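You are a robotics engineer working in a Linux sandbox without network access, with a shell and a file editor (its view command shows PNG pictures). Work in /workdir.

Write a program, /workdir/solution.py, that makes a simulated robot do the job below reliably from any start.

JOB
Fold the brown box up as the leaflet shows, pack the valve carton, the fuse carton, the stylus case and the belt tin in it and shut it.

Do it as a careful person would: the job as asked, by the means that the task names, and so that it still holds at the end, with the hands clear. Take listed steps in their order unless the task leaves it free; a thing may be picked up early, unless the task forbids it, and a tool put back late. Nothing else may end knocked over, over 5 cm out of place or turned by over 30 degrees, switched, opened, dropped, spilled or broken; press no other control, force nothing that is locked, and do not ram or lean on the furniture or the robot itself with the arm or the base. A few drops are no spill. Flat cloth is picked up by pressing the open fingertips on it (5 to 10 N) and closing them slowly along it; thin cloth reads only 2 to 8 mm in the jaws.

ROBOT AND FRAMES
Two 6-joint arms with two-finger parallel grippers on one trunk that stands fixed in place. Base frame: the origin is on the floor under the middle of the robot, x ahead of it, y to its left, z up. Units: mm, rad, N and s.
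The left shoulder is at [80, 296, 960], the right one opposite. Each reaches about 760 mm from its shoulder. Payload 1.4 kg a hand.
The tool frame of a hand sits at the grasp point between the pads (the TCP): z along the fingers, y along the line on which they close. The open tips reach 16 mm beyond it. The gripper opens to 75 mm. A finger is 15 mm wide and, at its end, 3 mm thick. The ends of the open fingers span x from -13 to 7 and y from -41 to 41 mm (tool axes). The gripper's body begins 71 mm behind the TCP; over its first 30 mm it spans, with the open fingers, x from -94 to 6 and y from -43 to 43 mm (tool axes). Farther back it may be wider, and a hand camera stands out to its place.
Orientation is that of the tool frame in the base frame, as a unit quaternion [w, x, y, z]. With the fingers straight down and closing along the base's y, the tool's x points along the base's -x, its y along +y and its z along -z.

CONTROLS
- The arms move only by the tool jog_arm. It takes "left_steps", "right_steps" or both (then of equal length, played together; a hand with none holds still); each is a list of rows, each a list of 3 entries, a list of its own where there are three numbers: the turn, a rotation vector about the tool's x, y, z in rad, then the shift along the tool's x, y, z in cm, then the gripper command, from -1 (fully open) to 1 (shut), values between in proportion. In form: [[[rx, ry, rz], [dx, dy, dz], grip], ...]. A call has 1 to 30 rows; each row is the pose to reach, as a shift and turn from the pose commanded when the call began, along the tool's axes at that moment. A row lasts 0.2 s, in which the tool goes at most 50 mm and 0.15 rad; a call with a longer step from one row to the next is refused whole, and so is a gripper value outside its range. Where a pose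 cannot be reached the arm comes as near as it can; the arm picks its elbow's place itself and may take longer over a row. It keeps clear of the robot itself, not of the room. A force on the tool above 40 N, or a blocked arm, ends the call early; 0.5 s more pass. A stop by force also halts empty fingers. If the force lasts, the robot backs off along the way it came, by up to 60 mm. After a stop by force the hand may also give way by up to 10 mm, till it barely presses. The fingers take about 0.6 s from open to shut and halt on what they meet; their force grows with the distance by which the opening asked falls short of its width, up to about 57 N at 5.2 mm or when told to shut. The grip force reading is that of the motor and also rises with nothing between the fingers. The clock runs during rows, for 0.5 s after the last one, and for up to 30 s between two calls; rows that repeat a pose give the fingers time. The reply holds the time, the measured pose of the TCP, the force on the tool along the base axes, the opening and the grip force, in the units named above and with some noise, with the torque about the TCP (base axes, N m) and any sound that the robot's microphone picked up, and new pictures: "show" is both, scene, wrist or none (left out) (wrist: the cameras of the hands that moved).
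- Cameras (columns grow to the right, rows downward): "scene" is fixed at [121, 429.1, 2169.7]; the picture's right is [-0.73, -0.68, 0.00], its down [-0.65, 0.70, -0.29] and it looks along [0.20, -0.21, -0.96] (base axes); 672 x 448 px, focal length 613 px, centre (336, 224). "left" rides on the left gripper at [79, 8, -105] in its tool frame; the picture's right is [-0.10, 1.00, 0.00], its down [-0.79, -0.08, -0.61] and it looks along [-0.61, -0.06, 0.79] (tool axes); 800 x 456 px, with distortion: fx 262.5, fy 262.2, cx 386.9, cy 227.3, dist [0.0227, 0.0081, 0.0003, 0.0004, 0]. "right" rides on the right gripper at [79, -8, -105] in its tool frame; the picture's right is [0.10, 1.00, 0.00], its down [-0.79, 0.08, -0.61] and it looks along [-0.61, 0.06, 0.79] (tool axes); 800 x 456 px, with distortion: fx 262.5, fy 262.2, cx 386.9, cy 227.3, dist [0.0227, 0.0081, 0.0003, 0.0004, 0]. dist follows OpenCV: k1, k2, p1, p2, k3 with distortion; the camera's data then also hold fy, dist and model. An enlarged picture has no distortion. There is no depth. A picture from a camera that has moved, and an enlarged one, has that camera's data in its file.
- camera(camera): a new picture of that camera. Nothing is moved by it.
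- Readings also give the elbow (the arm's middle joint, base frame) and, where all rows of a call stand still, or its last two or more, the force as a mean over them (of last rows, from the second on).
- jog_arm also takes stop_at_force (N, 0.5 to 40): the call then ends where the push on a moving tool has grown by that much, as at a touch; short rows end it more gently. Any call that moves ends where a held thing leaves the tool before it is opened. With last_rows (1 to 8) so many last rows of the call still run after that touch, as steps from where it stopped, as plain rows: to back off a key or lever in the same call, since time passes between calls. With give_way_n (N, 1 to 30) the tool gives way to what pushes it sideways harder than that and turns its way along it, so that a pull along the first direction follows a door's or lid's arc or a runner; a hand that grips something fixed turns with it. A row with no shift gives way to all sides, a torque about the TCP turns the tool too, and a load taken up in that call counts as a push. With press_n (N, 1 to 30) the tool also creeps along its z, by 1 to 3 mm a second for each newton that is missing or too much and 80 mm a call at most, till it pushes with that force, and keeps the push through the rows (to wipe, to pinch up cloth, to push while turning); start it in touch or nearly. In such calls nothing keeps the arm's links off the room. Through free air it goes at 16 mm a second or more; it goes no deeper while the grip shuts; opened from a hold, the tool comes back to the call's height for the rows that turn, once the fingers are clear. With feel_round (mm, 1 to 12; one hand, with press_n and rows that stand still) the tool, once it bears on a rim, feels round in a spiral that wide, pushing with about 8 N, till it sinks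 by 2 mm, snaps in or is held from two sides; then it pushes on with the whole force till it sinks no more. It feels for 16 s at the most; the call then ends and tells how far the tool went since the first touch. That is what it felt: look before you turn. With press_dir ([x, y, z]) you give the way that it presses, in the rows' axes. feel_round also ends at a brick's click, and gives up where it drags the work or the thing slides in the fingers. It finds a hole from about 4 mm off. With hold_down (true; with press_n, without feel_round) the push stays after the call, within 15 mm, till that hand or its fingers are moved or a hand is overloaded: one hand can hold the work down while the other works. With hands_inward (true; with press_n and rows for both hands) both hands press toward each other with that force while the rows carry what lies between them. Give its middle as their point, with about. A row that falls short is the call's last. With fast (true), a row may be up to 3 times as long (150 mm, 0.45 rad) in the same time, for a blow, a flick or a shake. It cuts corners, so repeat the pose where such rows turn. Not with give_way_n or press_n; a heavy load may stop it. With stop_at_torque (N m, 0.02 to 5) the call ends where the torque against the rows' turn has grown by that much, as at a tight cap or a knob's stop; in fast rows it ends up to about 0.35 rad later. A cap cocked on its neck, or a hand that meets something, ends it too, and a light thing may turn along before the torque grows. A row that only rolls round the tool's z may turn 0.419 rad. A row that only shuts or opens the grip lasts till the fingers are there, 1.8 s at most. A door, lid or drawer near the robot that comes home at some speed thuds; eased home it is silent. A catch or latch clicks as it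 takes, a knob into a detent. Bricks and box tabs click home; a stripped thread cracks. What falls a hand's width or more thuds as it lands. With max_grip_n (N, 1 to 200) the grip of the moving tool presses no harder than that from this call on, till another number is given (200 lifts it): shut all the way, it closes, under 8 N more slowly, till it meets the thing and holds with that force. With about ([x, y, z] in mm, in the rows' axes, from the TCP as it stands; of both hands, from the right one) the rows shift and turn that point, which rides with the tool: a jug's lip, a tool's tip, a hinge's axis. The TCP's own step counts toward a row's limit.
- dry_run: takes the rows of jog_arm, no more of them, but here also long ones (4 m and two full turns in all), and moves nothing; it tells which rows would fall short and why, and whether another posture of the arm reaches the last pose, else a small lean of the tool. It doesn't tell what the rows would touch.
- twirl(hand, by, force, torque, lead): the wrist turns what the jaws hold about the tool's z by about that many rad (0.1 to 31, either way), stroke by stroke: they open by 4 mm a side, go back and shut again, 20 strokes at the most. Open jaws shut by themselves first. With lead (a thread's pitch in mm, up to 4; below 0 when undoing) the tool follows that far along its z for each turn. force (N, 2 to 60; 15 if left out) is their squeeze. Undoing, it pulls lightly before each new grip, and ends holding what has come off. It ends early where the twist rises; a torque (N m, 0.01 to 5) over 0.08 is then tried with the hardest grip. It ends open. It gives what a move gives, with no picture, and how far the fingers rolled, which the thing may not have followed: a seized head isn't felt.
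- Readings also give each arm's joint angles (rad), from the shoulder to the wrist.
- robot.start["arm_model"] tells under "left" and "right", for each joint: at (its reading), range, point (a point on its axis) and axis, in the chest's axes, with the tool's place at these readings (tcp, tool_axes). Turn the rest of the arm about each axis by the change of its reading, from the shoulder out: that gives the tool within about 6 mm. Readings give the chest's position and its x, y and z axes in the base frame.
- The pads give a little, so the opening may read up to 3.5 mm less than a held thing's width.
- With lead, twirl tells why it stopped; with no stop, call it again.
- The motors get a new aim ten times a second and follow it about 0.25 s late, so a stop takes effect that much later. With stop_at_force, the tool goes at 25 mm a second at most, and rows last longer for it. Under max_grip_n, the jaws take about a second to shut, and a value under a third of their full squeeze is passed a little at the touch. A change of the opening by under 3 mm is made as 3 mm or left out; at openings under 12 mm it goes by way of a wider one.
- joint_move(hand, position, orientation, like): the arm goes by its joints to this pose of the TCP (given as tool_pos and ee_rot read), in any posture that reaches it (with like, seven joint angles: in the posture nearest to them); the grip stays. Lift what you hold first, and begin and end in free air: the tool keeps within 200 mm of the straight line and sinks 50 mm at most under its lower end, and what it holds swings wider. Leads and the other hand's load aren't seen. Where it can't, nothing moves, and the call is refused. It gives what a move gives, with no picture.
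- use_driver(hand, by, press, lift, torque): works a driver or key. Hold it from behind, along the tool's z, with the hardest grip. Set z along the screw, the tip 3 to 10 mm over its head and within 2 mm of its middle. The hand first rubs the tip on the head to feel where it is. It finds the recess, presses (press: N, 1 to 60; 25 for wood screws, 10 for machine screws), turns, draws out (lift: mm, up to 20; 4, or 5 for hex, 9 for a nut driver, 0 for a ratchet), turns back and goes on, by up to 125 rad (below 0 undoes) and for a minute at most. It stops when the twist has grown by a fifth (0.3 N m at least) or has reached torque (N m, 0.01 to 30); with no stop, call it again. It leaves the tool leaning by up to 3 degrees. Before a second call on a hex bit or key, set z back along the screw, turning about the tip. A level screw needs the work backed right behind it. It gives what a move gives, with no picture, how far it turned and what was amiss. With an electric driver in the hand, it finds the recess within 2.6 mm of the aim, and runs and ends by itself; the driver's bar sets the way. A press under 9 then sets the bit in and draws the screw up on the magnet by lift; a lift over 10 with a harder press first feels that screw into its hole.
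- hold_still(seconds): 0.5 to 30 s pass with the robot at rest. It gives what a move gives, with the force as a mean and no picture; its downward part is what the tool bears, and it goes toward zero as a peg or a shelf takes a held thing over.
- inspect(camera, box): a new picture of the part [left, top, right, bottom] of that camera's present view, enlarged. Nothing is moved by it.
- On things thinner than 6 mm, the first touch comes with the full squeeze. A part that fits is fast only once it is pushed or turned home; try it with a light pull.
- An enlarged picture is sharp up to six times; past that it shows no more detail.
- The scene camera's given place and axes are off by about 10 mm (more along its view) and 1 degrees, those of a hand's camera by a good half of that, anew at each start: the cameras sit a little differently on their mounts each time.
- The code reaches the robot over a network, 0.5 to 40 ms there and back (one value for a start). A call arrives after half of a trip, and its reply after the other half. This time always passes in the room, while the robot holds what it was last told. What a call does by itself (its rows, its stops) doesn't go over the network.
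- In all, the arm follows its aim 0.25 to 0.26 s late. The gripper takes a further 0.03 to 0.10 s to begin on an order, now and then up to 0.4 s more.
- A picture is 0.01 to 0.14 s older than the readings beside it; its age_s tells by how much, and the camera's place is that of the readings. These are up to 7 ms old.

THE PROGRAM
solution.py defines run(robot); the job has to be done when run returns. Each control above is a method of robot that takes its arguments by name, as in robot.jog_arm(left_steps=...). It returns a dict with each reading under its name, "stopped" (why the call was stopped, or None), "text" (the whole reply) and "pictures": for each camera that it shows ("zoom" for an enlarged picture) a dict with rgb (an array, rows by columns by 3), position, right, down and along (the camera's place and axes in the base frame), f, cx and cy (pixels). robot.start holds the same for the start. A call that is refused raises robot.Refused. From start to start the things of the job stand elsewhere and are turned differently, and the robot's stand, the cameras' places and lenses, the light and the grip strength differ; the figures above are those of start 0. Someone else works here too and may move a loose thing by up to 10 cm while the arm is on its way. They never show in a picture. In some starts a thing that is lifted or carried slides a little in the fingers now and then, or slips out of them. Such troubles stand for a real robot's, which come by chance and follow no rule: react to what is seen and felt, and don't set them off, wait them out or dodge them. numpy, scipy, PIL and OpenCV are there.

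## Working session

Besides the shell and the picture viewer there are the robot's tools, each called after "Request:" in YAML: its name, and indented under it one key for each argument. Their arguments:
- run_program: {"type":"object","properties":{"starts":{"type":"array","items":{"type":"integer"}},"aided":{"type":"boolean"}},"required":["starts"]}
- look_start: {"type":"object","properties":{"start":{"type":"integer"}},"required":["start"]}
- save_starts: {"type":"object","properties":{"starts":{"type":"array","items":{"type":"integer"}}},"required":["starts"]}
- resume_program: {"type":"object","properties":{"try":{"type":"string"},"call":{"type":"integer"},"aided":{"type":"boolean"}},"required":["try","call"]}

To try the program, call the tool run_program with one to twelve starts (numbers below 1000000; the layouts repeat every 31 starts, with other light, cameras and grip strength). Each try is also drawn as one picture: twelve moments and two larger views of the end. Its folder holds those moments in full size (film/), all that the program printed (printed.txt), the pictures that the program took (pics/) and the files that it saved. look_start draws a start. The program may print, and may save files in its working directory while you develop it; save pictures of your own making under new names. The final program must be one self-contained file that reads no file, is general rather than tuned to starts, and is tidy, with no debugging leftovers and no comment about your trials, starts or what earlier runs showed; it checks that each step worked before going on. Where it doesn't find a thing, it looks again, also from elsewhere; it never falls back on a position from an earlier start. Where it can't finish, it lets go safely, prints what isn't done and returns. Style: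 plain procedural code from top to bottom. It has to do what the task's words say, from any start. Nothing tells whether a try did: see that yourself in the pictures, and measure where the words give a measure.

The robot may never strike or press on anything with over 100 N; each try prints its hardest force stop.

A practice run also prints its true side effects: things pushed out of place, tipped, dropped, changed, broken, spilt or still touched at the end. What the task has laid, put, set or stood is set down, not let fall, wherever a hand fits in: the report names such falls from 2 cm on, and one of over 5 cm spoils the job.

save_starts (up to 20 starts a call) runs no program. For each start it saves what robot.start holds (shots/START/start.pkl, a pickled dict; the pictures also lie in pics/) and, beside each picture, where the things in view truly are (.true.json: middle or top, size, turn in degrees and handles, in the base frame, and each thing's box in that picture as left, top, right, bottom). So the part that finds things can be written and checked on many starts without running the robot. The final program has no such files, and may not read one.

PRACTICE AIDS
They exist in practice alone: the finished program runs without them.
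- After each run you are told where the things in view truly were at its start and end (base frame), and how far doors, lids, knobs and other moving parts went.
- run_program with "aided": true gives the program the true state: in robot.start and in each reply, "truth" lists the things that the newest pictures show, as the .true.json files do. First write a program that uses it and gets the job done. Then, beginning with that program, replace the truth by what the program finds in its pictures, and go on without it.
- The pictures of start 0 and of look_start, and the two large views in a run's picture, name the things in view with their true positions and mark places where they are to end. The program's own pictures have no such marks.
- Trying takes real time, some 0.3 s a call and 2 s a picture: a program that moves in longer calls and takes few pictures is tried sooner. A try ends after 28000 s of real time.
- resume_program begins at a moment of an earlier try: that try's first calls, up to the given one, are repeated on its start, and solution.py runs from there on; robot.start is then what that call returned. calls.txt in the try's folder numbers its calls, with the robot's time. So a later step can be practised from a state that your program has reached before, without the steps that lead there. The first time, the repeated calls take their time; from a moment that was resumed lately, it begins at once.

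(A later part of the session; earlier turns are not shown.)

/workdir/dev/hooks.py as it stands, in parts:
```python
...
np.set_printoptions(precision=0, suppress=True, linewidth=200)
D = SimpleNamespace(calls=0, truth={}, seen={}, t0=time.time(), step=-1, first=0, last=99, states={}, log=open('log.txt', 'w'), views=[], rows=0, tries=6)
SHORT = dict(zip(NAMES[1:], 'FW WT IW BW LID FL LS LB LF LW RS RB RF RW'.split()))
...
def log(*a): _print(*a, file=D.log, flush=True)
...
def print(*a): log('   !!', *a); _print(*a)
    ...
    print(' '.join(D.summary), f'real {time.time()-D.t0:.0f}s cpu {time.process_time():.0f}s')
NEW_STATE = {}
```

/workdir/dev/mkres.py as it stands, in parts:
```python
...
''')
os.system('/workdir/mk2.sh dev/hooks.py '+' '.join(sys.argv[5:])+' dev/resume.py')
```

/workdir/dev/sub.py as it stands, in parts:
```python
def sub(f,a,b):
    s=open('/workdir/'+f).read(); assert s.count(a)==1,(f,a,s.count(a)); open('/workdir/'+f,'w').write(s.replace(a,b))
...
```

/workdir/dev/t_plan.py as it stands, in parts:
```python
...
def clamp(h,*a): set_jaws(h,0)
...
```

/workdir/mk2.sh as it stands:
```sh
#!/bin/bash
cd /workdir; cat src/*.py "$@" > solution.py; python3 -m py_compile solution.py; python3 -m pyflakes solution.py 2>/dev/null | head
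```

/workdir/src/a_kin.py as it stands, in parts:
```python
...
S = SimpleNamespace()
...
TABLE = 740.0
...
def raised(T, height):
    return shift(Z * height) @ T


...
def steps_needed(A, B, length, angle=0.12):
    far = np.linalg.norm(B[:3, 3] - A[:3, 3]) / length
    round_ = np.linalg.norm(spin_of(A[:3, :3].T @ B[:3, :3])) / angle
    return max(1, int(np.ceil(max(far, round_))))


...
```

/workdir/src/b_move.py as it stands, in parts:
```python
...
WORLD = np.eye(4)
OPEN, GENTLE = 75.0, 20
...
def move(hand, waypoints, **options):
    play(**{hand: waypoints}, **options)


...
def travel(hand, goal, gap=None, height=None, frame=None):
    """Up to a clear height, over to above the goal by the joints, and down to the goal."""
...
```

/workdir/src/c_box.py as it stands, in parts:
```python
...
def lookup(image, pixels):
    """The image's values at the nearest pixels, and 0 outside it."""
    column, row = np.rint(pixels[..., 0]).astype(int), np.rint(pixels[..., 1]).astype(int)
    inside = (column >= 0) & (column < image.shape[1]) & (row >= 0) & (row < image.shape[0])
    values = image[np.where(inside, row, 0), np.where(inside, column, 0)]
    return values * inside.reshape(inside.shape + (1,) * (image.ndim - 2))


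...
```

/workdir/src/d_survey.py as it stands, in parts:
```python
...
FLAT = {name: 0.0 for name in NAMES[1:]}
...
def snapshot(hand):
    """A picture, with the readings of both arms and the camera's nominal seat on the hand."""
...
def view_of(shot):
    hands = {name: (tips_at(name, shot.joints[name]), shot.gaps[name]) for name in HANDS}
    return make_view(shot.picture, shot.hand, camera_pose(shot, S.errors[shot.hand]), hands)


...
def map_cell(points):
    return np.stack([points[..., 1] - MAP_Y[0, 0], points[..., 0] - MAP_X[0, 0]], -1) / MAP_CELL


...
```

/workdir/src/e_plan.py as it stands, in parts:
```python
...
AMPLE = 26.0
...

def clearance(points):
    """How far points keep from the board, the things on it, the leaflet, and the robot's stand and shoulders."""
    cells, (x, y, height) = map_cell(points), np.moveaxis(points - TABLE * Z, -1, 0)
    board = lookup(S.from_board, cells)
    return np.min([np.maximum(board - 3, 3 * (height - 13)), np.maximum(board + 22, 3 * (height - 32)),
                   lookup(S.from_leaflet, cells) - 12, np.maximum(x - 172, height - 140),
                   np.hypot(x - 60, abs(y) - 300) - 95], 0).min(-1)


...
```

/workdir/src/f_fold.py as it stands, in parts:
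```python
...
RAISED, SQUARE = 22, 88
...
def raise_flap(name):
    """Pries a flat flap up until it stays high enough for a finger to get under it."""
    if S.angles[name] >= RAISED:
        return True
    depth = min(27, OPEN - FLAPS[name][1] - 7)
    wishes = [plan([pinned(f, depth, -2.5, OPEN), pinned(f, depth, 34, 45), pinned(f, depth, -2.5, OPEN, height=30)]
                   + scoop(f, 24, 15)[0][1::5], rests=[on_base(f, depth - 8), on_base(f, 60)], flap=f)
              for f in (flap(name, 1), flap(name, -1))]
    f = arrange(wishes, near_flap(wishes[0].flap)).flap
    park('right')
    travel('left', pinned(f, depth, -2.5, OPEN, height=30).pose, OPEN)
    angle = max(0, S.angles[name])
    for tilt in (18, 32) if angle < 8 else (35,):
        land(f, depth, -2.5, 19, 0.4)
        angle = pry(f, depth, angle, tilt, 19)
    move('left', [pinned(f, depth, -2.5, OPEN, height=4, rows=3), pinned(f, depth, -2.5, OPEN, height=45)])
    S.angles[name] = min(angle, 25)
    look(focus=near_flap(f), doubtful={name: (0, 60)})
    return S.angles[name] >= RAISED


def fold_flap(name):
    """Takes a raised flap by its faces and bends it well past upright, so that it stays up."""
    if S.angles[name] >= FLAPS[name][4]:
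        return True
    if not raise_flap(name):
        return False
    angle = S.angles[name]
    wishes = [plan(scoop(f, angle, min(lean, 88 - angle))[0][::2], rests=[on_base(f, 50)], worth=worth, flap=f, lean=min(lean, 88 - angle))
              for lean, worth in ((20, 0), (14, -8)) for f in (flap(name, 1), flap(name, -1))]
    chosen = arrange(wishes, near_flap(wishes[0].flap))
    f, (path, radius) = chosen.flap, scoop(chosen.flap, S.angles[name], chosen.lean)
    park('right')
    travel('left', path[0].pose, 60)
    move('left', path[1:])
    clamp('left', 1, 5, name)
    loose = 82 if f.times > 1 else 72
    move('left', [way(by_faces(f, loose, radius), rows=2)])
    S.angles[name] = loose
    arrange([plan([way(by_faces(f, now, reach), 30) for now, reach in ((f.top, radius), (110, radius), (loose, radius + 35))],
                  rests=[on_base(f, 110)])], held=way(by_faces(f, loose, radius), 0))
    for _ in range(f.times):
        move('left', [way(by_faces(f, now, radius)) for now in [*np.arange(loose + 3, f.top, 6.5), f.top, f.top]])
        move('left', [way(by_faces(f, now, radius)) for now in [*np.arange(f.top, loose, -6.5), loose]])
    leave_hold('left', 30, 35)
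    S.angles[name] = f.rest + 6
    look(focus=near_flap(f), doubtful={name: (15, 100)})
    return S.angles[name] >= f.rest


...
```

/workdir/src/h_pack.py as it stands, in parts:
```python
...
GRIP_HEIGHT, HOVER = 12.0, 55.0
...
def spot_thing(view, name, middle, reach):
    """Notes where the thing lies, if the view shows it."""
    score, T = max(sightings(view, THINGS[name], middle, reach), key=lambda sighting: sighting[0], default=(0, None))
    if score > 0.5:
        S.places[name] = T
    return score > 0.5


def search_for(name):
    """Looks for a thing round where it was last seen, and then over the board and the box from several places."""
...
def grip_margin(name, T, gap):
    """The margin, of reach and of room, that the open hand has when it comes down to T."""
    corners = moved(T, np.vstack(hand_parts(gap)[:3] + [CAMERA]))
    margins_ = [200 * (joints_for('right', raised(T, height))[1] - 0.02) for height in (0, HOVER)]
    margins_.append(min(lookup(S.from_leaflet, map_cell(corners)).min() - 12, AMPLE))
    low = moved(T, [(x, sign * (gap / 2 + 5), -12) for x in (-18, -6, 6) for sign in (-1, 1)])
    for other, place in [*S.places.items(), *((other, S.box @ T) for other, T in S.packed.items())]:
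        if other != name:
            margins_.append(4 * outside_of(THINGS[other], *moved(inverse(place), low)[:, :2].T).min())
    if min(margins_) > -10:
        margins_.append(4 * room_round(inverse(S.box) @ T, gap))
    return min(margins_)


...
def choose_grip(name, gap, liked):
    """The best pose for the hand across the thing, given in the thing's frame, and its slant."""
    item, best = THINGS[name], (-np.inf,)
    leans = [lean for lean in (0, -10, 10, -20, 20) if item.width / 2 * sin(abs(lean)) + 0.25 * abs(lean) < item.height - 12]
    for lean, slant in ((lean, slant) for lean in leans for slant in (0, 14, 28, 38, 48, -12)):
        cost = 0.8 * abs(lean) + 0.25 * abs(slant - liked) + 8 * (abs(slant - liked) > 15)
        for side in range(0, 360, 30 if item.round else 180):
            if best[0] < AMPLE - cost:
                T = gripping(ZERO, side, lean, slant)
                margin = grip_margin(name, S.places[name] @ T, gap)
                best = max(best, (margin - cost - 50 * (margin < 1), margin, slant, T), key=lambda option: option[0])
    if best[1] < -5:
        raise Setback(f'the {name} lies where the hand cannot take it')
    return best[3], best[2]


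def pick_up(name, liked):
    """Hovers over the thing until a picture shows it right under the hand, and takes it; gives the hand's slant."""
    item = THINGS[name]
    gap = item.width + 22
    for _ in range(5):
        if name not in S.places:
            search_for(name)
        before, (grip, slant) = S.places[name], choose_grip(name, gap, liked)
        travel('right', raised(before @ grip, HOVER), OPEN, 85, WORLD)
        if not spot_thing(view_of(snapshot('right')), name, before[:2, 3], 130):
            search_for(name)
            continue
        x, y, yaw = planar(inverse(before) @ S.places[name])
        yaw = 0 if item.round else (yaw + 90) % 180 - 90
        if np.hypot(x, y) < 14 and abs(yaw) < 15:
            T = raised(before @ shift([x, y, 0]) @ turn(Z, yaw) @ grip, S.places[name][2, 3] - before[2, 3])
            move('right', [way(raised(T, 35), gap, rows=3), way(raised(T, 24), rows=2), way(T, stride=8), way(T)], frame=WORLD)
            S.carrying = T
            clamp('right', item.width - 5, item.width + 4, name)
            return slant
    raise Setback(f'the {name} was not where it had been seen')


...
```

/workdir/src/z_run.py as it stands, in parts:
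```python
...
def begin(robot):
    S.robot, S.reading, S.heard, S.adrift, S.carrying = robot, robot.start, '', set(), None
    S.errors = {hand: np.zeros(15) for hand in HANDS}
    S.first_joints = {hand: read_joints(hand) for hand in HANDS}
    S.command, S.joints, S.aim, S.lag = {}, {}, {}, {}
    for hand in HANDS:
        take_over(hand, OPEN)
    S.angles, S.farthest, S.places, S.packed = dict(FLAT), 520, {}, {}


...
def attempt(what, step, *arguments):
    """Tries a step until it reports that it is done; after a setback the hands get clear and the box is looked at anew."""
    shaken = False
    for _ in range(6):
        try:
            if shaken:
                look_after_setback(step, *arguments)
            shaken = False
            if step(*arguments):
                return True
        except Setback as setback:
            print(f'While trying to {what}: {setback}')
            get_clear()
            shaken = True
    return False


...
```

```bash
cd /workdir; cat dev/sub.py; cat > /tmp/e1.py <<'EOF'
exec(open('dev/sub.py').read())
sub('src/e_plan.py', '''def clearance(points):
    """How far points keep from the board, the things on it, the leaflet, and the robot's stand and shoulders."""
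    cells, (x, y, height) = map_cell(points), np.moveaxis(points - TABLE * Z, -1, 0)
    board = lookup(S.from_board, cells)
    return np.min([np.maximum(board - 3, 3 * (height - 13)), np.maximum(board + 22, 3 * (height - 32)),
                   lookup(S.from_leaflet, cells) - 12, np.maximum(x - 172, height - 140),
                   np.hypot(x - 60, abs(y) - 300) - 95], 0).min(-1)
''', '''def off_fixtures(points):
    """How far points keep from the leaflet and from the robot's stand and shoulders."""
    x, y, height = np.moveaxis(points - TABLE * Z, -1, 0)
    return np.min([lookup(S.from_leaflet, map_cell(points)) - 12, np.maximum(x - 172, height - 140),
                   np.hypot(x - 60, abs(y) - 300) - 95], 0).min(-1)


def clearance(points):
    """How far points keep from those, and from the board and the things on it."""
    board, height = lookup(S.from_board, map_cell(points)), points[..., 2] - TABLE
    off_board = np.minimum(np.maximum(board - 3, 3 * (height - 13)), np.maximum(board + 22, 3 * (height - 32)))
    return np.minimum(off_board.min(-1), off_fixtures(points))
''')
sub('src/h_pack.py', "    margins_.append(min(lookup(S.from_leaflet, map_cell(corners)).min() - 12, AMPLE))\n", "    margins_.append(min(off_fixtures(corners), AMPLE))\n")
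sub('src/h_pack.py', '''                margin = grip_margin(name, S.places[name] @ T, gap)
                best = max(best, (margin - cost - 50 * (margin < 1), margin, slant, T), key=lambda option: option[0])
''', '''                margin = grip_margin(name, S.places[name] @ T, gap)
                failures = sum(steps_needed(S.places[name] @ T, failed, 25, 0.2) == 1 for failed in S.failed_grips)
                best = max(best, (margin - cost - 50 * (margin < 1) - 12 * failures, margin, slant, T), key=lambda option: option[0])
''')
sub('src/h_pack.py', '''    """The best pose for the hand across the thing, given in the thing's frame, and its slant."""''',
 '''    """The best pose for the hand across the thing, in the thing's frame, and its slant; one that has failed counts less."""''')
sub('src/h_pack.py', '''        travel('right', raised(before @ grip, HOVER), OPEN, 85, WORLD)
        if not spot_thing(view_of(snapshot('right')), name, before[:2, 3], 130):
            search_for(name)
            continue
''', '''        S.failed_grips.append(before @ grip)
        travel('right', raised(before @ grip, HOVER), OPEN, 85, WORLD)
        if not spot_thing(view_of(snapshot('right')), name, before[:2, 3], 130):
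            search_for(name)
            continue
''')
sub('src/h_pack.py', '''            clamp('right', item.width - 5, item.width + 4, name)
            return slant
''', '''            clamp('right', item.width - 5, item.width + 4, name)
            S.failed_grips.clear()
            return slant
''')
sub('src/z_run.py', "S.angles, S.farthest, S.places, S.packed = dict(FLAT), 520, {}, {}", "S.angles, S.farthest, S.places, S.packed, S.failed_grips = dict(FLAT), 520, {}, {}, []")
sub('src/z_run.py', "    for _ in range(6):\n        try:\n            if shaken", "    for _ in range(12):\n        try:\n            if shaken")
sub('src/f_fold.py', "    S.angles[name] = min(angle, 25)\n", "    S.angles[name] = min(angle, RAISED - 4)\n")
sub('src/f_fold.py', '''    move('left', path[1:])
    clamp('left', 1, 5, name)
    loose''', '''    S.angles[name] = min(angle, RAISED - 4)
    move('left', path[1:])
    clamp('left', 1, 5, name)
    loose''')
sub('dev/hooks.py', "NEW_STATE = {}", "NEW_STATE = {'failed_grips': []}")
sub('dev/hooks.py', "tries=6)", "tries=12)")
EOF
python3 /tmp/e1.py; grep -n "RAISED - 4" src/*.py; cat dev/t_views.py | head -40
```

```text
def sub(f,a,b):
    s=open('/workdir/'+f).read(); assert s.count(a)==1,(f,a,s.count(a)); open('/workdir/'+f,'w').write(s.replace(a,b))
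def span(f,a,b,new):
    s=open('/workdir/'+f).read(); i=s.index(a); j=s.index(b,i+1) if b else len(s); open('/workdir/'+f,'w').write(s[:i]+new+s[j:])
src/f_fold.py:104:    S.angles[name] = min(angle, RAISED - 4)
src/f_fold.py:122:    S.angles[name] = min(angle, RAISED - 4)
"""t_views.py TAG RUN... : replays the saved box fits and stores the results under TAG"""
import sys
tag,runs=sys.argv[1],sys.argv[2:]
exec(open('/workdir/dev/t_spots.py').read().replace("__name__=='__main__'","False"))
res={}
for run in runs:
    states,views,spots,mk=views_of(run);seen=set();last=None
    for call,cam,box,angles,doubtful,hands,truth in views:
        key=(run,call,tuple(np.round(list(angles.values()))),tuple(doubtful))
        if key in seen or (run=='081_start3' and call>420): continue
        seen.add(key)
        if last!=call: view=mk(call,cam,hands);last=call
        S.box=box;fit=match_box(view,angles,doubtful,16,4,4);b=truth['brown box']
        err=planar(fit.box)-planar(on_table(*b['centre'][:2],b['yaw'])@shift([0,1.9,0]))
        true={n:truth['brown box '+n]['now'] for n in angles if 'brown box '+n in truth}
        res[key]=dict(match=fit.match,support=fit.support,doubt=fit.place_doubt,err=err,angles=fit.angles,true=true,doubtful=doubtful,given=angles,unsure=list(fit.unsure))
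pickle.dump(res,open(f'/tmp/views_{tag}.pkl','wb'))
```

```bash
cd /workdir; cat > dev/jumps.py <<'EOF'
import re,sys,glob,numpy as np
for run in sys.argv[1:]:
  for f in sorted(glob.glob(f'/workdir/runs/{run}*/log.txt')):
    seen={}
    for line in open(f):
        m=re.match(r'#(\d+) (\S+)',line)
        if not m: continue
        for n,v in re.findall(r' ([a-z]+)\[([-\d ]+)\]',line):
            if n=='d': continue
            v=np.array(v.split(),float)
            far=np.hypot(*(v-seen[n])[:2]) if n in seen else 99*(n!='brown')
            carried=any(k in m[2] for k in ('carry_to','slide_to','drag_to','follow<drag','set_down','pack','set_jaws<clamp','work_front'))
            if (far>22 and not carried) or (n!='brown' and v[4]>15): print(f.split('/')[-2],line[:200].strip(), '<-',seen.get(n))
            seen[n]=v
EOF
python3 dev/jumps.py 090 081 | sed 's/ F\[[^]]*\]//g' | cut -c1-220 | head -50
```

```text
090_start28 #340 pry<raise_flap L d[0 0 -4] g35.9/15 brown[360 138 742 3 0] FL45 <- [359. 161. 742.   3.   0.]
090_start6 #400 fold_flap L d[0 -1 0] g0.0/45 brown[328 180 742 -10 0] <- [336. 216. 742. -10.   0.]
081_start0 #544 raise_back_wall L d[5 9 32] g10.3/56 brown[454 244 849 9 81] LB81 RB80 BW26 <- [469. 167. 742.   9.   1.]
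081_start0 #545 raise_back_wall L d[-1 -1 -2] g8.6/57 brown[467 168 742 9 1] IW104 WT77 LB82 RB82 BW30 <- [454. 244. 849.   9.  81.]
081_start21 #397 raise_back_wall L d[-5 3 -3] g8.6/58 brown[544 164 810 -3 85] WT76 IW104 BW85 LID19 LB89 <- [546.  95. 742.  -3.   0.]
081_start21 #398 raise_back_wall L d[-2 -1 -0] g8.6/57 brown[545 96 742 -4 0] LB83 RB83 BW33 <- [544. 164. 810.  -3.  85.]
081_start23 #257 roll_front_wall R d[-4 -12 -22] g43.4/46 brown[400 175 760 -5 9] IW76 WT8 FW73 LS91 LF89 BW6 RS77 LW3 <- [396. 197. 741.  -5.   0.]
081_start23 #261 travel<park R d[-2 2 -2] g74.6/0 brown[411 167 741 -9 0] LB65 LS64 LW1 BW0 IW58 FW37 WT30 <- [406. 191. 769.  -6.   9.]
081_start23 #266 press_wall_top<lock_tabs R d[-9 -19 -48] g0.0/42 brown[399 140 741 -9 0] FW3 IW104 WT68 RF86 <- [411. 167. 741.  -9.   0.]
081_start26 #423 raise_back_wall L d[-4 1 37] g11.9/53 brown[368 205 848 10 78] IW100 WT81 RB80 BW24 LID54 <- [382. 131. 743.  10.   0.]
081_start26 #424 raise_back_wall L d[-0 -3 5] g8.6/54 brown[385 131 748 11 4] WT74 IW106 LB82 RB82 BW29 LID21 <- [368. 205. 848.  10.  78.]
081_start3 #388 raise_back_wall L d[3 2 -1] g8.6/58 brown[364 264 810 8 85] IW110 WT70 BW86 LID21 LB89 <- [359. 200. 742.   4.   0.]
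081_start3 #389 raise_back_wall L d[-2 -0 -0] g8.6/58 brown[361 199 744 4 1] LB82 RB82 BW32 <- [364. 264. 810.   8.  85.]
081_start7 #386 raise_back_wall L d[0 2 12] g9.1/50 brown[390 177 825 5 85] WT74 IW107 BW66 LB88 RB88 <- [394. 110. 742.   4.   0.]
081_start7 #387 raise_back_wall L d[-2 -1 3] g8.7/50 brown[393 112 744 4 2] LB83 RB83 BW32 <- [390. 177. 825.   5.  85.]
081_start9 #445 raise_back_wall L d[3 2 -4] g8.4/51 brown[396 204 810 -6 86] WT72 IW108 BW86 LID19 LB89 <- [378. 143. 742.  -9.   0.]
081_start9 #446 raise_back_wall L d[0 0 0] g8.4/51 brown[377 144 742 -9 0] LB83 RB83 BW33 <- [396. 204. 810.  -6.  86.]
```

```bash
cd /workdir; ./mk2.sh dev/hooks.py; python3 -c "import ast;ast.parse(open('solution.py').read())"; cp -r src bak/src_1350
```

```text
(no output)
```

Request:
run_program:
  starts: [33,34,43,45,47,48,49,51,54,55,56,58]
  aided: true

```text
start 33: the program ran to its end; ended at 1159 s after 473 calls; force stops 0; side effects: none; picture: runs/091_start33/film.png
truly, at the start (base frame, mm): brown box middle [432.0, 160.0, 741.0], turned 8.0 degrees; valve carton middle [302.0, -117.0, 762.0], turned -84.0 degrees; brown box inside top [432.0, 162.0, 743.0], turned 8.0 degrees; fuse carton middle [371.0, -142.0, 762.0], turned -99.0 degrees; stylus case middle [442.0, -107.0, 760.0], turned -78.0 degrees; belt tin middle [516.0, -137.0, 759.0], turned -90.0 degrees; order board middle [416.0, -127.0, 745.0], turned -90.0 degrees; brown box left side middle [313.0, 143.0, 741.0], turned to 0.0 degrees (shut 90.0, open 0.0); brown box left back ear middle [300.0, 235.0, 741.0], turned to 0.0 degrees (shut 90.0, open 0.0); brown box left front ear middle [327.0, 49.0, 741.0], turned to -0.0 degrees (shut 90.0, open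 0.0); brown box back wall middle [419.0, 252.0, 741.0], turned to -0.0 degrees (shut 90.0, open 0.0); brown box inner wall middle [453.0, 14.0, 741.0], turned to -0.0 degrees (shut 90.0, open 0.0); brown box left lid wing middle [298.0, 327.0, 741.0], turned to 0.0 degrees (shut 90.0, open 0.0); brown box wall top middle [449.0, 40.0, 741.0], turned to -0.0 degrees (shut 90.0, open 0.0); brown box front wall middle [446.0, 68.0, 741.0], turned to -0.0 degrees (shut 90.0, open 0.0); brown box lid middle [407.0, 339.0, 741.0], turned to -0.0 degrees (shut 90.0, open 0.0)
truly, at the end (base frame, mm): brown box middle [368.0, 171.0, 741.0], turned -3.0 degrees; brown box inside top [368.0, 173.0, 743.0], turned -3.0 degrees; brown box left back ear middle [302.0, 240.0, 766.0], turned to 89.4 degrees (shut 90.0, open 0.0); brown box back wall middle [371.0, 241.0, 766.0], turned to 87.5 degrees (shut 90.0, open 0.0); brown box left lid wing middle [278.0, 180.0, 769.0], turned to 93.9 degrees (shut 90.0, open 0.0); brown box left side middle [272.0, 175.0, 766.0], turned to 89.7 degrees (shut 90.0, open 0.0); brown box lid middle [368.0, 178.0, 787.0], turned to 95.0 degrees (shut 90.0, open 0.0); brown box left front ear middle [298.0, 108.0, 766.0], turned to 89.6 degrees (shut 90.0, open 0.0); brown box wall top middle [365.0, 105.0, 790.0], turned to 87.0 degrees (shut 90.0, open 0.0); putty tin middle [520.0, -375.0, 757.0], turned -100.0 degrees; brown box lid flap middle [366.0, 114.0, 764.0], turned to 84.6 degrees (shut 90.0, open 0.0); brown box inner wall middle [365.0, 109.0, 766.0], turned to 92.1 degrees (shut 90.0, open 0.0); brown box front wall middle [365.0, 102.0, 766.0], turned to 89.4 degrees (shut 90.0, open 0.0); brown box right side middle [465.0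, 167.0, 766.0], turned to 89.7 degrees (shut 90.0, open 0.0); order board middle [416.0, -127.0, 745.0], turned -90.0 degrees; record brush middle [615.0, -375.0, 759.0], turned -8.0 degrees
truly, parts that move: brown box left side turns from 90 (shut) to 0 (open) degrees: 0 at the start, 0 to 136.7 on the way, 89.7 at the end; brown box left back ear turns from 90 (shut) to 0 (open) degrees: 0 at the start, -2.4 to 139.4 on the way, 89.4 at the end; brown box left front ear turns from 90 (shut) to 0 (open) degrees: -0 at the start, -2.4 to 139.9 on the way, 89.6 at the end; brown box back wall turns from 90 (shut) to 0 (open) degrees: -0 at the start, -0.7 to 90.6 on the way, 87.5 at the end; brown box inner wall turns from 90 (shut) to 0 (open) degrees: -0 at the start, -0 to 108.1 on the way, 92.1 at the end; brown box left lid wing turns from 90 (shut) to 0 (open) degrees: 0 at the start, 0 to 167.7 on the way, 93.9 at the end; brown box wall top turns from 90 (shut) to 0 (open) degrees: -0 at the start, -0 to 97.1 on the way, 87 at the end; brown box front wall turns from 90 (shut) to 0 (open) degrees: -0 at the start, -4.2 to 91.4 on the way, 89.4 at the end
While trying to fold the right side up: a move ended early: stopped in row 6 (left hand): the arm was blocked (hand on something outside); the commanded pose is now the measured one
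0:37 1:27 2:40 3:59 4:34 5:50 6:4 7:37 8:61 9:26 10:25 11:14 12:12 13:12 14:13 15:15 16:6 real 1088s cpu 101s

start 34: the program ran to its end; ended at 1270 s after 524 calls; force stops 1, the hardest at 40 N; side effects: none; picture: runs/091_start34/film.png
truly, at the start (base frame, mm): brown box middle [390.0, 222.0, 741.0], turned -18.0 degrees; valve carton middle [357.0, -269.0, 762.0], turned 7.0 degrees; brown box inside top [391.0, 223.0, 743.0], turned -18.0 degrees; fuse carton middle [381.0, -198.0, 762.0], turned -8.0 degrees; stylus case middle [345.0, -129.0, 760.0], turned 13.0 degrees; belt tin middle [374.0, -53.0, 759.0], turned 1.0 degrees; order board middle [365.0, -153.0, 745.0], turned 1.0 degrees; brown box inner wall middle [345.0, 81.0, 741.0], turned to -0.0 degrees (shut 90.0, open 0.0); brown box wall top middle [353.0, 107.0, 741.0], turned to -0.0 degrees (shut 90.0, open 0.0); brown box front wall middle [362.0, 133.0, 741.0], turned to -0.0 degrees (shut 90.0, open 0.0); brown box left front ear middle [247.0, 169.0, 741.0], turned to -0.0 degrees (shut 90.0, open 0.0); brown box right front ear middle [476.0, 94.0, 741.0], turned to -0.0 degrees (shut 90.0, open 0.0); brown box left side middle [276.0, 259.0, 741.0], turned to 0.0 degrees (shut 90.0, open 0.0); brown box right side middle [505.0, 185.0, 741.0], turned to 0.0 degrees (shut 90.0, open 0.0); putty tin middle [520.0, -325.0, 757.0], turned -100.0 degrees; brown box back wall middle [419.0, 311.0, 741.0], turned to -0.0 degrees (shut 90.0, open 0.0)
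truly, at the end (base frame, mm): brown box middle [357.0, 162.0, 741.0], turned -4.0 degrees; brown box inside top [357.0, 163.0, 743.0], turned -4.0 degrees; brown box left back ear middle [292.0, 232.0, 766.0], turned to 89.4 degrees (shut 90.0, open 0.0); brown box back wall middle [362.0, 232.0, 766.0], turned to 87.5 degrees (shut 90.0, open 0.0); brown box left lid wing middle [266.0, 173.0, 769.0], turned to 90.1 degrees (shut 90.0, open 0.0); brown box left side middle [261.0, 168.0, 766.0], turned to 89.6 degrees (shut 90.0, open 0.0); brown box lid middle [358.0, 169.0, 787.0], turned to 94.9 degrees (shut 90.0, open 0.0); order board middle [365.0, -153.0, 745.0], turned 1.0 degrees; brown box left front ear middle [286.0, 100.0, 766.0], turned to 89.6 degrees (shut 90.0, open 0.0); brown box wall top middle [353.0, 96.0, 790.0], turned to 83.7 degrees (shut 90.0, open 0.0); putty tin middle [520.0, -325.0, 757.0], turned -100.0 degrees; brown box lid flap middle [353.0, 104.0, 764.0], turned to 84.8 degrees (shut 90.0, open 0.0); brown box inner wall middle [353.0, 100.0, 767.0], turned to 95.4 degrees (shut 90.0, open 0.0); brown box front wall middle [353.0, 93.0, 766.0], turned to 89.4 degrees (shut 90.0, open 0.0); brown box right side middle [454.0, 155.0, 766.0], turned to 89.6 degrees (shut 90.0, open 0.0); record brush middle [615.0, -325.0, 759.0], turned -8.0 degrees
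truly, parts that move: brown box inner wall turns from 90 (shut) to 0 (open) degrees: -0 at the start, -0 to 110.1 on the way, 95.4 at the end; brown box wall top turns from 90 (shut) to 0 (open) degrees: -0 at the start, -0.2 to 97.5 on the way, 83.7 at the end; brown box front wall turns from 90 (shut) to 0 (open) degrees: -0 at the start, -3.1 to 91.2 on the way, 89.4 at the end; brown box left front ear turns from 90 (shut) to 0 (open) degrees: -0 at the start, -2.5 to 139.7 on the way, 89.6 at the end; brown box right front ear turns from 90 (shut) to 0 (open) degrees: -0 at the start, -2 to 140.3 on the way, 89.6 at the end; brown box left side turns from 90 (shut) to 0 (open) degrees: 0 at the start, 0 to 136.7 on the way, 89.6 at the end; brown box right side turns from 90 (shut) to 0 (open) degrees: 0 at the start, 0 to 136.3 on the way, 89.6 at the end; brown box back wall turns from 90 (shut) to 0 (open) degrees: -0 at the start, -0.7 to 90.5 on the way, 87.5 at the end
While trying to fold the left side up: the left hand did not get hold of the left side
While trying to fold the right side up: a move ended early: stopped in row 6 (left hand): the force on the tool passed its limit at 40 N (the readings are from after the stop); the commanded pose is now the measured one
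While trying to fold the right wing: a move ended early: stopped in row 6 (left hand): the arm was blocked (hand on something outside); the commanded pose is now the measured one
0:37 1:56 2:48 3:59 4:33 5:48 6:12 7:38 8:68 9:26 10:23 11:17 12:13 13:12 14:12 15:15 16:6 real 1188s cpu 120s

start 43: the program ran to its end; ended at 1163 s after 468 calls; force stops 0; side effects: none; picture: runs/091_start43/film.png
truly, at the start (base frame, mm): brown box middle [450.0, 280.0, 741.0], turned -3.0 degrees; valve carton middle [303.0, -31.0, 762.0], turned -87.0 degrees; brown box inside top [450.0, 282.0, 743.0], turned -3.0 degrees; fuse carton middle [371.0, -60.0, 762.0], turned -102.0 degrees; stylus case middle [443.0, -29.0, 760.0], turned -81.0 degrees; belt tin middle [517.0, -63.0, 759.0], turned -93.0 degrees; brown box left front ear middle [325.0, 192.0, 741.0], turned to -0.0 degrees (shut 90.0, open 0.0); brown box left side middle [329.0, 286.0, 741.0], turned to 0.0 degrees (shut 90.0, open 0.0); brown box front wall middle [445.0, 187.0, 741.0], turned to -0.0 degrees (shut 90.0, open 0.0); brown box wall top middle [444.0, 160.0, 741.0], turned to -0.0 degrees (shut 90.0, open 0.0); brown box inner wall middle [442.0, 133.0, 741.0], turned to -0.0 degrees (shut 90.0, open 0.0); brown box left back ear middle [334.0, 379.0, 741.0], turned to 0.0 degrees (shut 90.0, open 0.0); brown box back wall middle [454.0, 374.0, 741.0], turned to -0.0 degrees (shut 90.0, open 0.0); brown box right front ear middle [565.0, 180.0, 741.0], turned to -0.0 degrees (shut 90.0, open 0.0); brown box right side middle [570.0, 275.0, 741.0], turned to 0.0 degrees (shut 90.0, open 0.0); brown box left lid wing middle [349.0, 470.0, 741.0], turned to 0.0 degrees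 (shut 90.0, open 0.0)
truly, at the end (base frame, mm): brown box middle [354.0, 167.0, 741.0], turned -11.0 degrees; brown box inside top [354.0, 169.0, 743.0], turned -11.0 degrees; brown box left lid wing middle [266.0, 189.0, 769.0], turned to 94.4 degrees (shut 90.0, open 0.0); brown box back wall middle [367.0, 236.0, 766.0], turned to 87.5 degrees (shut 90.0, open 0.0); brown box left side middle [259.0, 185.0, 766.0], turned to 89.7 degrees (shut 90.0, open 0.0); brown box lid middle [355.0, 174.0, 787.0], turned to 95.0 degrees (shut 90.0, open 0.0); brown box left front ear middle [276.0, 115.0, 766.0], turned to 89.6 degrees (shut 90.0, open 0.0); brown box wall top middle [342.0, 102.0, 790.0], turned to 85.9 degrees (shut 90.0, open 0.0); brown box lid flap middle [343.0, 110.0, 764.0], turned to 84.3 degrees (shut 90.0, open 0.0); brown box inner wall middle [343.0, 106.0, 766.0], turned to 93.5 degrees (shut 90.0, open 0.0); brown box front wall middle [341.0, 99.0, 766.0], turned to 89.4 degrees (shut 90.0, open 0.0); putty tin middle [520.0, -275.0, 757.0], turned -100.0 degrees; brown box right side middle [449.0, 149.0, 766.0], turned to 89.7 degrees (shut 90.0, open 0.0); order board middle [417.0, -47.0, 745.0], turned -93.0 degrees; record brush middle [615.0, -275.0, 759.0], turned -8.0 degrees
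truly, parts that move: brown box left front ear turns from 90 (shut) to 0 (open) degrees: -0 at the start, -1.7 to 140.4 on the way, 89.6 at the end; brown box left side turns from 90 (shut) to 0 (open) degrees: 0 at the start, 0 to 135.9 on the way, 89.7 at the end; brown box front wall turns from 90 (shut) to 0 (open) degrees: -0 at the start, -2.4 to 91.3 on the way, 89.4 at the end; brown box wall top turns from 90 (shut) to 0 (open) degrees: -0 at the start, -0.2 to 97.9 on the way, 85.9 at the end; brown box inner wall turns from 90 (shut) to 0 (open) degrees: -0 at the start, -0 to 110.1 on the way, 93.5 at the end; brown box left back ear turns from 90 (shut) to 0 (open) degrees: 0 at the start, -1.8 to 139.2 on the way, 89.4 at the end; brown box back wall turns from 90 (shut) to 0 (open) degrees: -0 at the start, -0.4 to 90.6 on the way, 87.5 at the end; brown box right front ear turns from 90 (shut) to 0 (open) degrees: -0 at the start, -3.2 to 139.7 on the way, 89.6 at the end
0:37 1:27 2:36 3:59 4:29 5:48 6:4 7:45 8:56 9:22 10:23 11:24 12:12 13:12 14:12 15:15 16:6 real 1073s cpu 105s

start 45: the program ran to its end; ended at 1285 s after 519 calls; force stops 1, the hardest at 40 N; side effects: none; picture: runs/091_start45/film.png
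truly, at the start (base frame, mm): brown box middle [387.0, 265.0, 741.0], turned -10.0 degrees; valve carton middle [322.0, -25.0, 762.0], turned -101.0 degrees; brown box inside top [387.0, 267.0, 743.0], turned -10.0 degrees; fuse carton middle [382.0, -69.0, 762.0], turned -116.0 degrees; stylus case middle [459.0, -56.0, 760.0], turned -95.0 degrees; belt tin middle [522.0, -106.0, 759.0], turned -107.0 degrees; brown box front wall middle [370.0, 173.0, 741.0], turned to -0.0 degrees (shut 90.0, open 0.0); brown box wall top middle [365.0, 146.0, 741.0], turned to -0.0 degrees (shut 90.0, open 0.0); brown box inner wall middle [361.0, 120.0, 741.0], turned to -0.0 degrees (shut 90.0, open 0.0); brown box left front ear middle [251.0, 193.0, 741.0], turned to -0.0 degrees (shut 90.0, open 0.0); brown box left side middle [268.0, 286.0, 741.0], turned to 0.0 degrees (shut 90.0, open 0.0); brown box right front ear middle [489.0, 150.0, 741.0], turned to -0.0 degrees (shut 90.0, open 0.0); brown box back wall middle [404.0, 357.0, 741.0], turned to -0.0 degrees (shut 90.0, open 0.0); brown box right side middle [506.0, 243.0, 741.0], turned to 0.0 degrees (shut 90.0, open 0.0); brown box left back ear middle [285.0, 378.0, 741.0], turned to 0.0 degrees (shut 90.0, open 0.0); brown box right back ear middle [522.0, 335.0, 741.0], turned to 0.0 degrees (shut 90.0, open 0.0)
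truly, at the end (base frame, mm): brown box middle [347.0, 160.0, 741.0], turned -3.0 degrees; brown box inside top [348.0, 162.0, 743.0], turned -3.0 degrees; brown box left back ear middle [282.0, 230.0, 766.0], turned to 89.4 degrees (shut 90.0, open 0.0); brown box back wall middle [351.0, 230.0, 766.0], turned to 87.5 degrees (shut 90.0, open 0.0); brown box left lid wing middle [256.0, 171.0, 768.0], turned to 90.7 degrees (shut 90.0, open 0.0); brown box left side middle [251.0, 166.0, 766.0], turned to 89.7 degrees (shut 90.0, open 0.0); brown box lid middle [348.0, 167.0, 786.0], turned to 95.3 degrees (shut 90.0, open 0.0); brown box left front ear middle [276.0, 98.0, 766.0], turned to 89.6 degrees (shut 90.0, open 0.0); brown box wall top middle [344.0, 94.0, 790.0], turned to 78.9 degrees (shut 90.0, open 0.0); brown box lid flap middle [344.0, 103.0, 763.0], turned to 84.4 degrees (shut 90.0, open 0.0); brown box inner wall middle [344.0, 98.0, 767.0], turned to 100.1 degrees (shut 90.0, open 0.0); brown box right side middle [444.0, 155.0, 766.0], turned to 89.7 degrees (shut 90.0, open 0.0); brown box front wall middle [344.0, 91.0, 766.0], turned to 89.5 degrees (shut 90.0, open 0.0); putty tin middle [520.0, -275.0, 757.0], turned -100.0 degrees; order board middle [429.0, -68.0, 745.0], turned -107.0 degrees; record brush middle [615.0, -275.0, 759.0], turned -8.0 degrees
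truly, parts that move: brown box front wall turns from 90 (shut) to 0 (open) degrees: -0 at the start, -2.6 to 91.2 on the way, 89.5 at the end; brown box wall top turns from 90 (shut) to 0 (open) degrees: -0 at the start, -0.1 to 97.2 on the way, 78.9 at the end; brown box inner wall turns from 90 (shut) to 0 (open) degrees: -0 at the start, -0 to 106.9 on the way, 100.1 at the end; brown box left front ear turns from 90 (shut) to 0 (open) degrees: -0 at the start, -1.5 to 140.6 on the way, 89.6 at the end; brown box left side turns from 90 (shut) to 0 (open) degrees: 0 at the start, 0 to 135.6 on the way, 89.7 at the end; brown box right front ear turns from 90 (shut) to 0 (open) degrees: -0 at the start, -4 to 135 on the way, 89.6 at the end; brown box back wall turns from 90 (shut) to 0 (open) degrees: -0 at the start, -1 to 90.5 on the way, 87.5 at the end; brown box right side turns from 90 (shut) to 0 (open) degrees: 0 at the start, 0 to 138.3 on the way, 89.7 at the end
While trying to fold the right side up: a move ended early: stopped in row 6 (left hand): the force on the tool passed its limit at 40 N (the readings are from after the stop); the commanded pose is now the measured one
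0:37 1:35 2:49 3:59 4:29 5:51 6:19 7:37 8:79 9:26 10:23 11:14 12:12 13:12 14:15 15:15 16:6 real 1200s cpu 136s

start 47: the program ran to its end; ended at 1260 s after 523 calls; force stops 0; side effects: none; picture: runs/091_start47/film.png
truly, at the start (base frame, mm): brown box middle [441.0, 135.0, 741.0], turned 15.0 degrees; valve carton middle [369.0, -139.0, 762.0], turned -86.0 degrees; brown box inside top [440.0, 137.0, 743.0], turned 15.0 degrees; fuse carton middle [438.0, -166.0, 762.0], turned -101.0 degrees; stylus case middle [510.0, -134.0, 760.0], turned -80.0 degrees; belt tin middle [584.0, -167.0, 759.0], turned -92.0 degrees; brown box left side middle [324.0, 104.0, 741.0], turned to 0.0 degrees (shut 90.0, open 0.0); brown box left back ear middle [300.0, 193.0, 741.0], turned to 0.0 degrees (shut 90.0, open 0.0); brown box left front ear middle [349.0, 12.0, 741.0], turned to -0.0 degrees (shut 90.0, open 0.0); brown box back wall middle [416.0, 225.0, 741.0], turned to -0.0 degrees (shut 90.0, open 0.0); brown box left lid wing middle [286.0, 284.0, 741.0], turned to 0.0 degrees (shut 90.0, open 0.0); brown box front wall middle [465.0, 45.0, 741.0], turned to -0.0 degrees (shut 90.0, open 0.0); brown box wall top middle [472.0, 19.0, 741.0], turned to -0.0 degrees (shut 90.0, open 0.0); brown box lid middle [393.0, 310.0, 741.0], turned to -0.0 degrees (shut 90.0, open 0.0); brown box inner wall middle [479.0, -7.0, 741.0], turned to -0.0 degrees (shut 90.0, open 0.0); brown box right side middle [557.0, 167.0, 741.0], turned to 0.0 degrees (shut 90.0, open 0.0)
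truly, at the end (base frame, mm): brown box middle [380.0, 76.0, 741.0], turned -4.0 degrees; brown box inside top [380.0, 77.0, 743.0], turned -4.0 degrees; brown box left back ear middle [315.0, 147.0, 766.0], turned to 89.4 degrees (shut 90.0, open 0.0); brown box back wall middle [385.0, 146.0, 766.0], turned to 87.5 degrees (shut 90.0, open 0.0); brown box left lid wing middle [290.0, 87.0, 768.0], turned to 95.1 degrees (shut 90.0, open 0.0); brown box left side middle [283.0, 83.0, 766.0], turned to 89.7 degrees (shut 90.0, open 0.0); brown box lid middle [380.0, 83.0, 787.0], turned to 95.1 degrees (shut 90.0, open 0.0); putty tin middle [570.0, -375.0, 757.0], turned -100.0 degrees; order board middle [484.0, -153.0, 745.0], turned -92.0 degrees; brown box left front ear middle [308.0, 15.0, 766.0], turned to 89.6 degrees (shut 90.0, open 0.0); brown box wall top middle [375.0, 10.0, 790.0], turned to 88.1 degrees (shut 90.0, open 0.0); brown box lid flap middle [376.0, 18.0, 764.0], turned to 84.6 degrees (shut 90.0, open 0.0); brown box right side middle [476.0, 69.0, 766.0], turned to 89.7 degrees (shut 90.0, open 0.0); brown box inner wall middle [375.0, 14.0, 766.0], turned to 91.1 degrees (shut 90.0, open 0.0); brown box front wall middle [375.0, 7.0, 766.0], turned to 89.4 degrees (shut 90.0, open 0.0)
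truly, parts that move: brown box left side turns from 90 (shut) to 0 (open) degrees: 0 at the start, 0 to 135.9 on the way, 89.7 at the end; brown box left back ear turns from 90 (shut) to 0 (open) degrees: 0 at the start, -1.8 to 140 on the way, 89.4 at the end; brown box left front ear turns from 90 (shut) to 0 (open) degrees: -0 at the start, -1.8 to 139.4 on the way, 89.6 at the end; brown box back wall turns from 90 (shut) to 0 (open) degrees: -0 at the start, -0.6 to 90.5 on the way, 87.5 at the end; brown box left lid wing turns from 90 (shut) to 0 (open) degrees: 0 at the start, 0 to 171.8 on the way, 95.1 at the end; brown box front wall turns from 90 (shut) to 0 (open) degrees: -0 at the start, -4.5 to 91.3 on the way, 89.4 at the end; brown box wall top turns from 90 (shut) to 0 (open) degrees: -0 at the start, -0.1 to 97 on the way, 88.1 at the end; brown box lid turns from 90 (shut) to 0 (open) degrees: -0 at the start, -0.6 to 95.1 on the way, 95.1 at the end
While trying to fold the left wing: the left hand did not get hold of the left lid wing
While trying to fold the left wing: the left hand did not get hold of the left lid wing
While trying to fold the left wing: the left hand did not get hold of the left lid wing
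While trying to fold the left wing: the left hand did not get hold of the left lid wing
0:37 1:27 2:34 3:59 4:32 5:48 6:4 7:84 8:76 9:26 10:23 11:14 12:12 13:12 14:13 15:15 16:6 real 1166s cpu 104s

start 48: the program ran to its end; ended at 1233 s after 511 calls; force stops 0; side effects: none; picture: runs/091_start48/film.png
truly, at the start (base frame, mm): brown box middle [508.0, 149.0, 741.0], turned 14.0 degrees; valve carton middle [352.0, -202.0, 762.0], turned -82.0 degrees; brown box inside top [508.0, 151.0, 743.0], turned 14.0 degrees; fuse carton middle [423.0, -225.0, 762.0], turned -97.0 degrees; stylus case middle [491.0, -188.0, 760.0], turned -76.0 degrees; belt tin middle [567.0, -215.0, 759.0], turned -88.0 degrees; brown box left side middle [391.0, 120.0, 741.0], turned to 0.0 degrees (shut 90.0, open 0.0); brown box left front ear middle [414.0, 28.0, 741.0], turned to -0.0 degrees (shut 90.0, open 0.0); brown box left back ear middle [369.0, 210.0, 741.0], turned to 0.0 degrees (shut 90.0, open 0.0); order board middle [467.0, -208.0, 745.0], turned -88.0 degrees; brown box left lid wing middle [357.0, 302.0, 741.0], turned to 0.0 degrees (shut 90.0, open 0.0); brown box front wall middle [531.0, 59.0, 741.0], turned to -0.0 degrees (shut 90.0, open 0.0); brown box back wall middle [486.0, 240.0, 741.0], turned to -0.0 degrees (shut 90.0, open 0.0); brown box wall top middle [537.0, 32.0, 741.0], turned to -0.0 degrees (shut 90.0, open 0.0); brown box inner wall middle [544.0, 6.0, 741.0], turned to -0.0 degrees (shut 90.0, open 0.0); brown box lid middle [465.0, 325.0, 741.0], turned to -0.0 degrees (shut 90.0, open 0.0)
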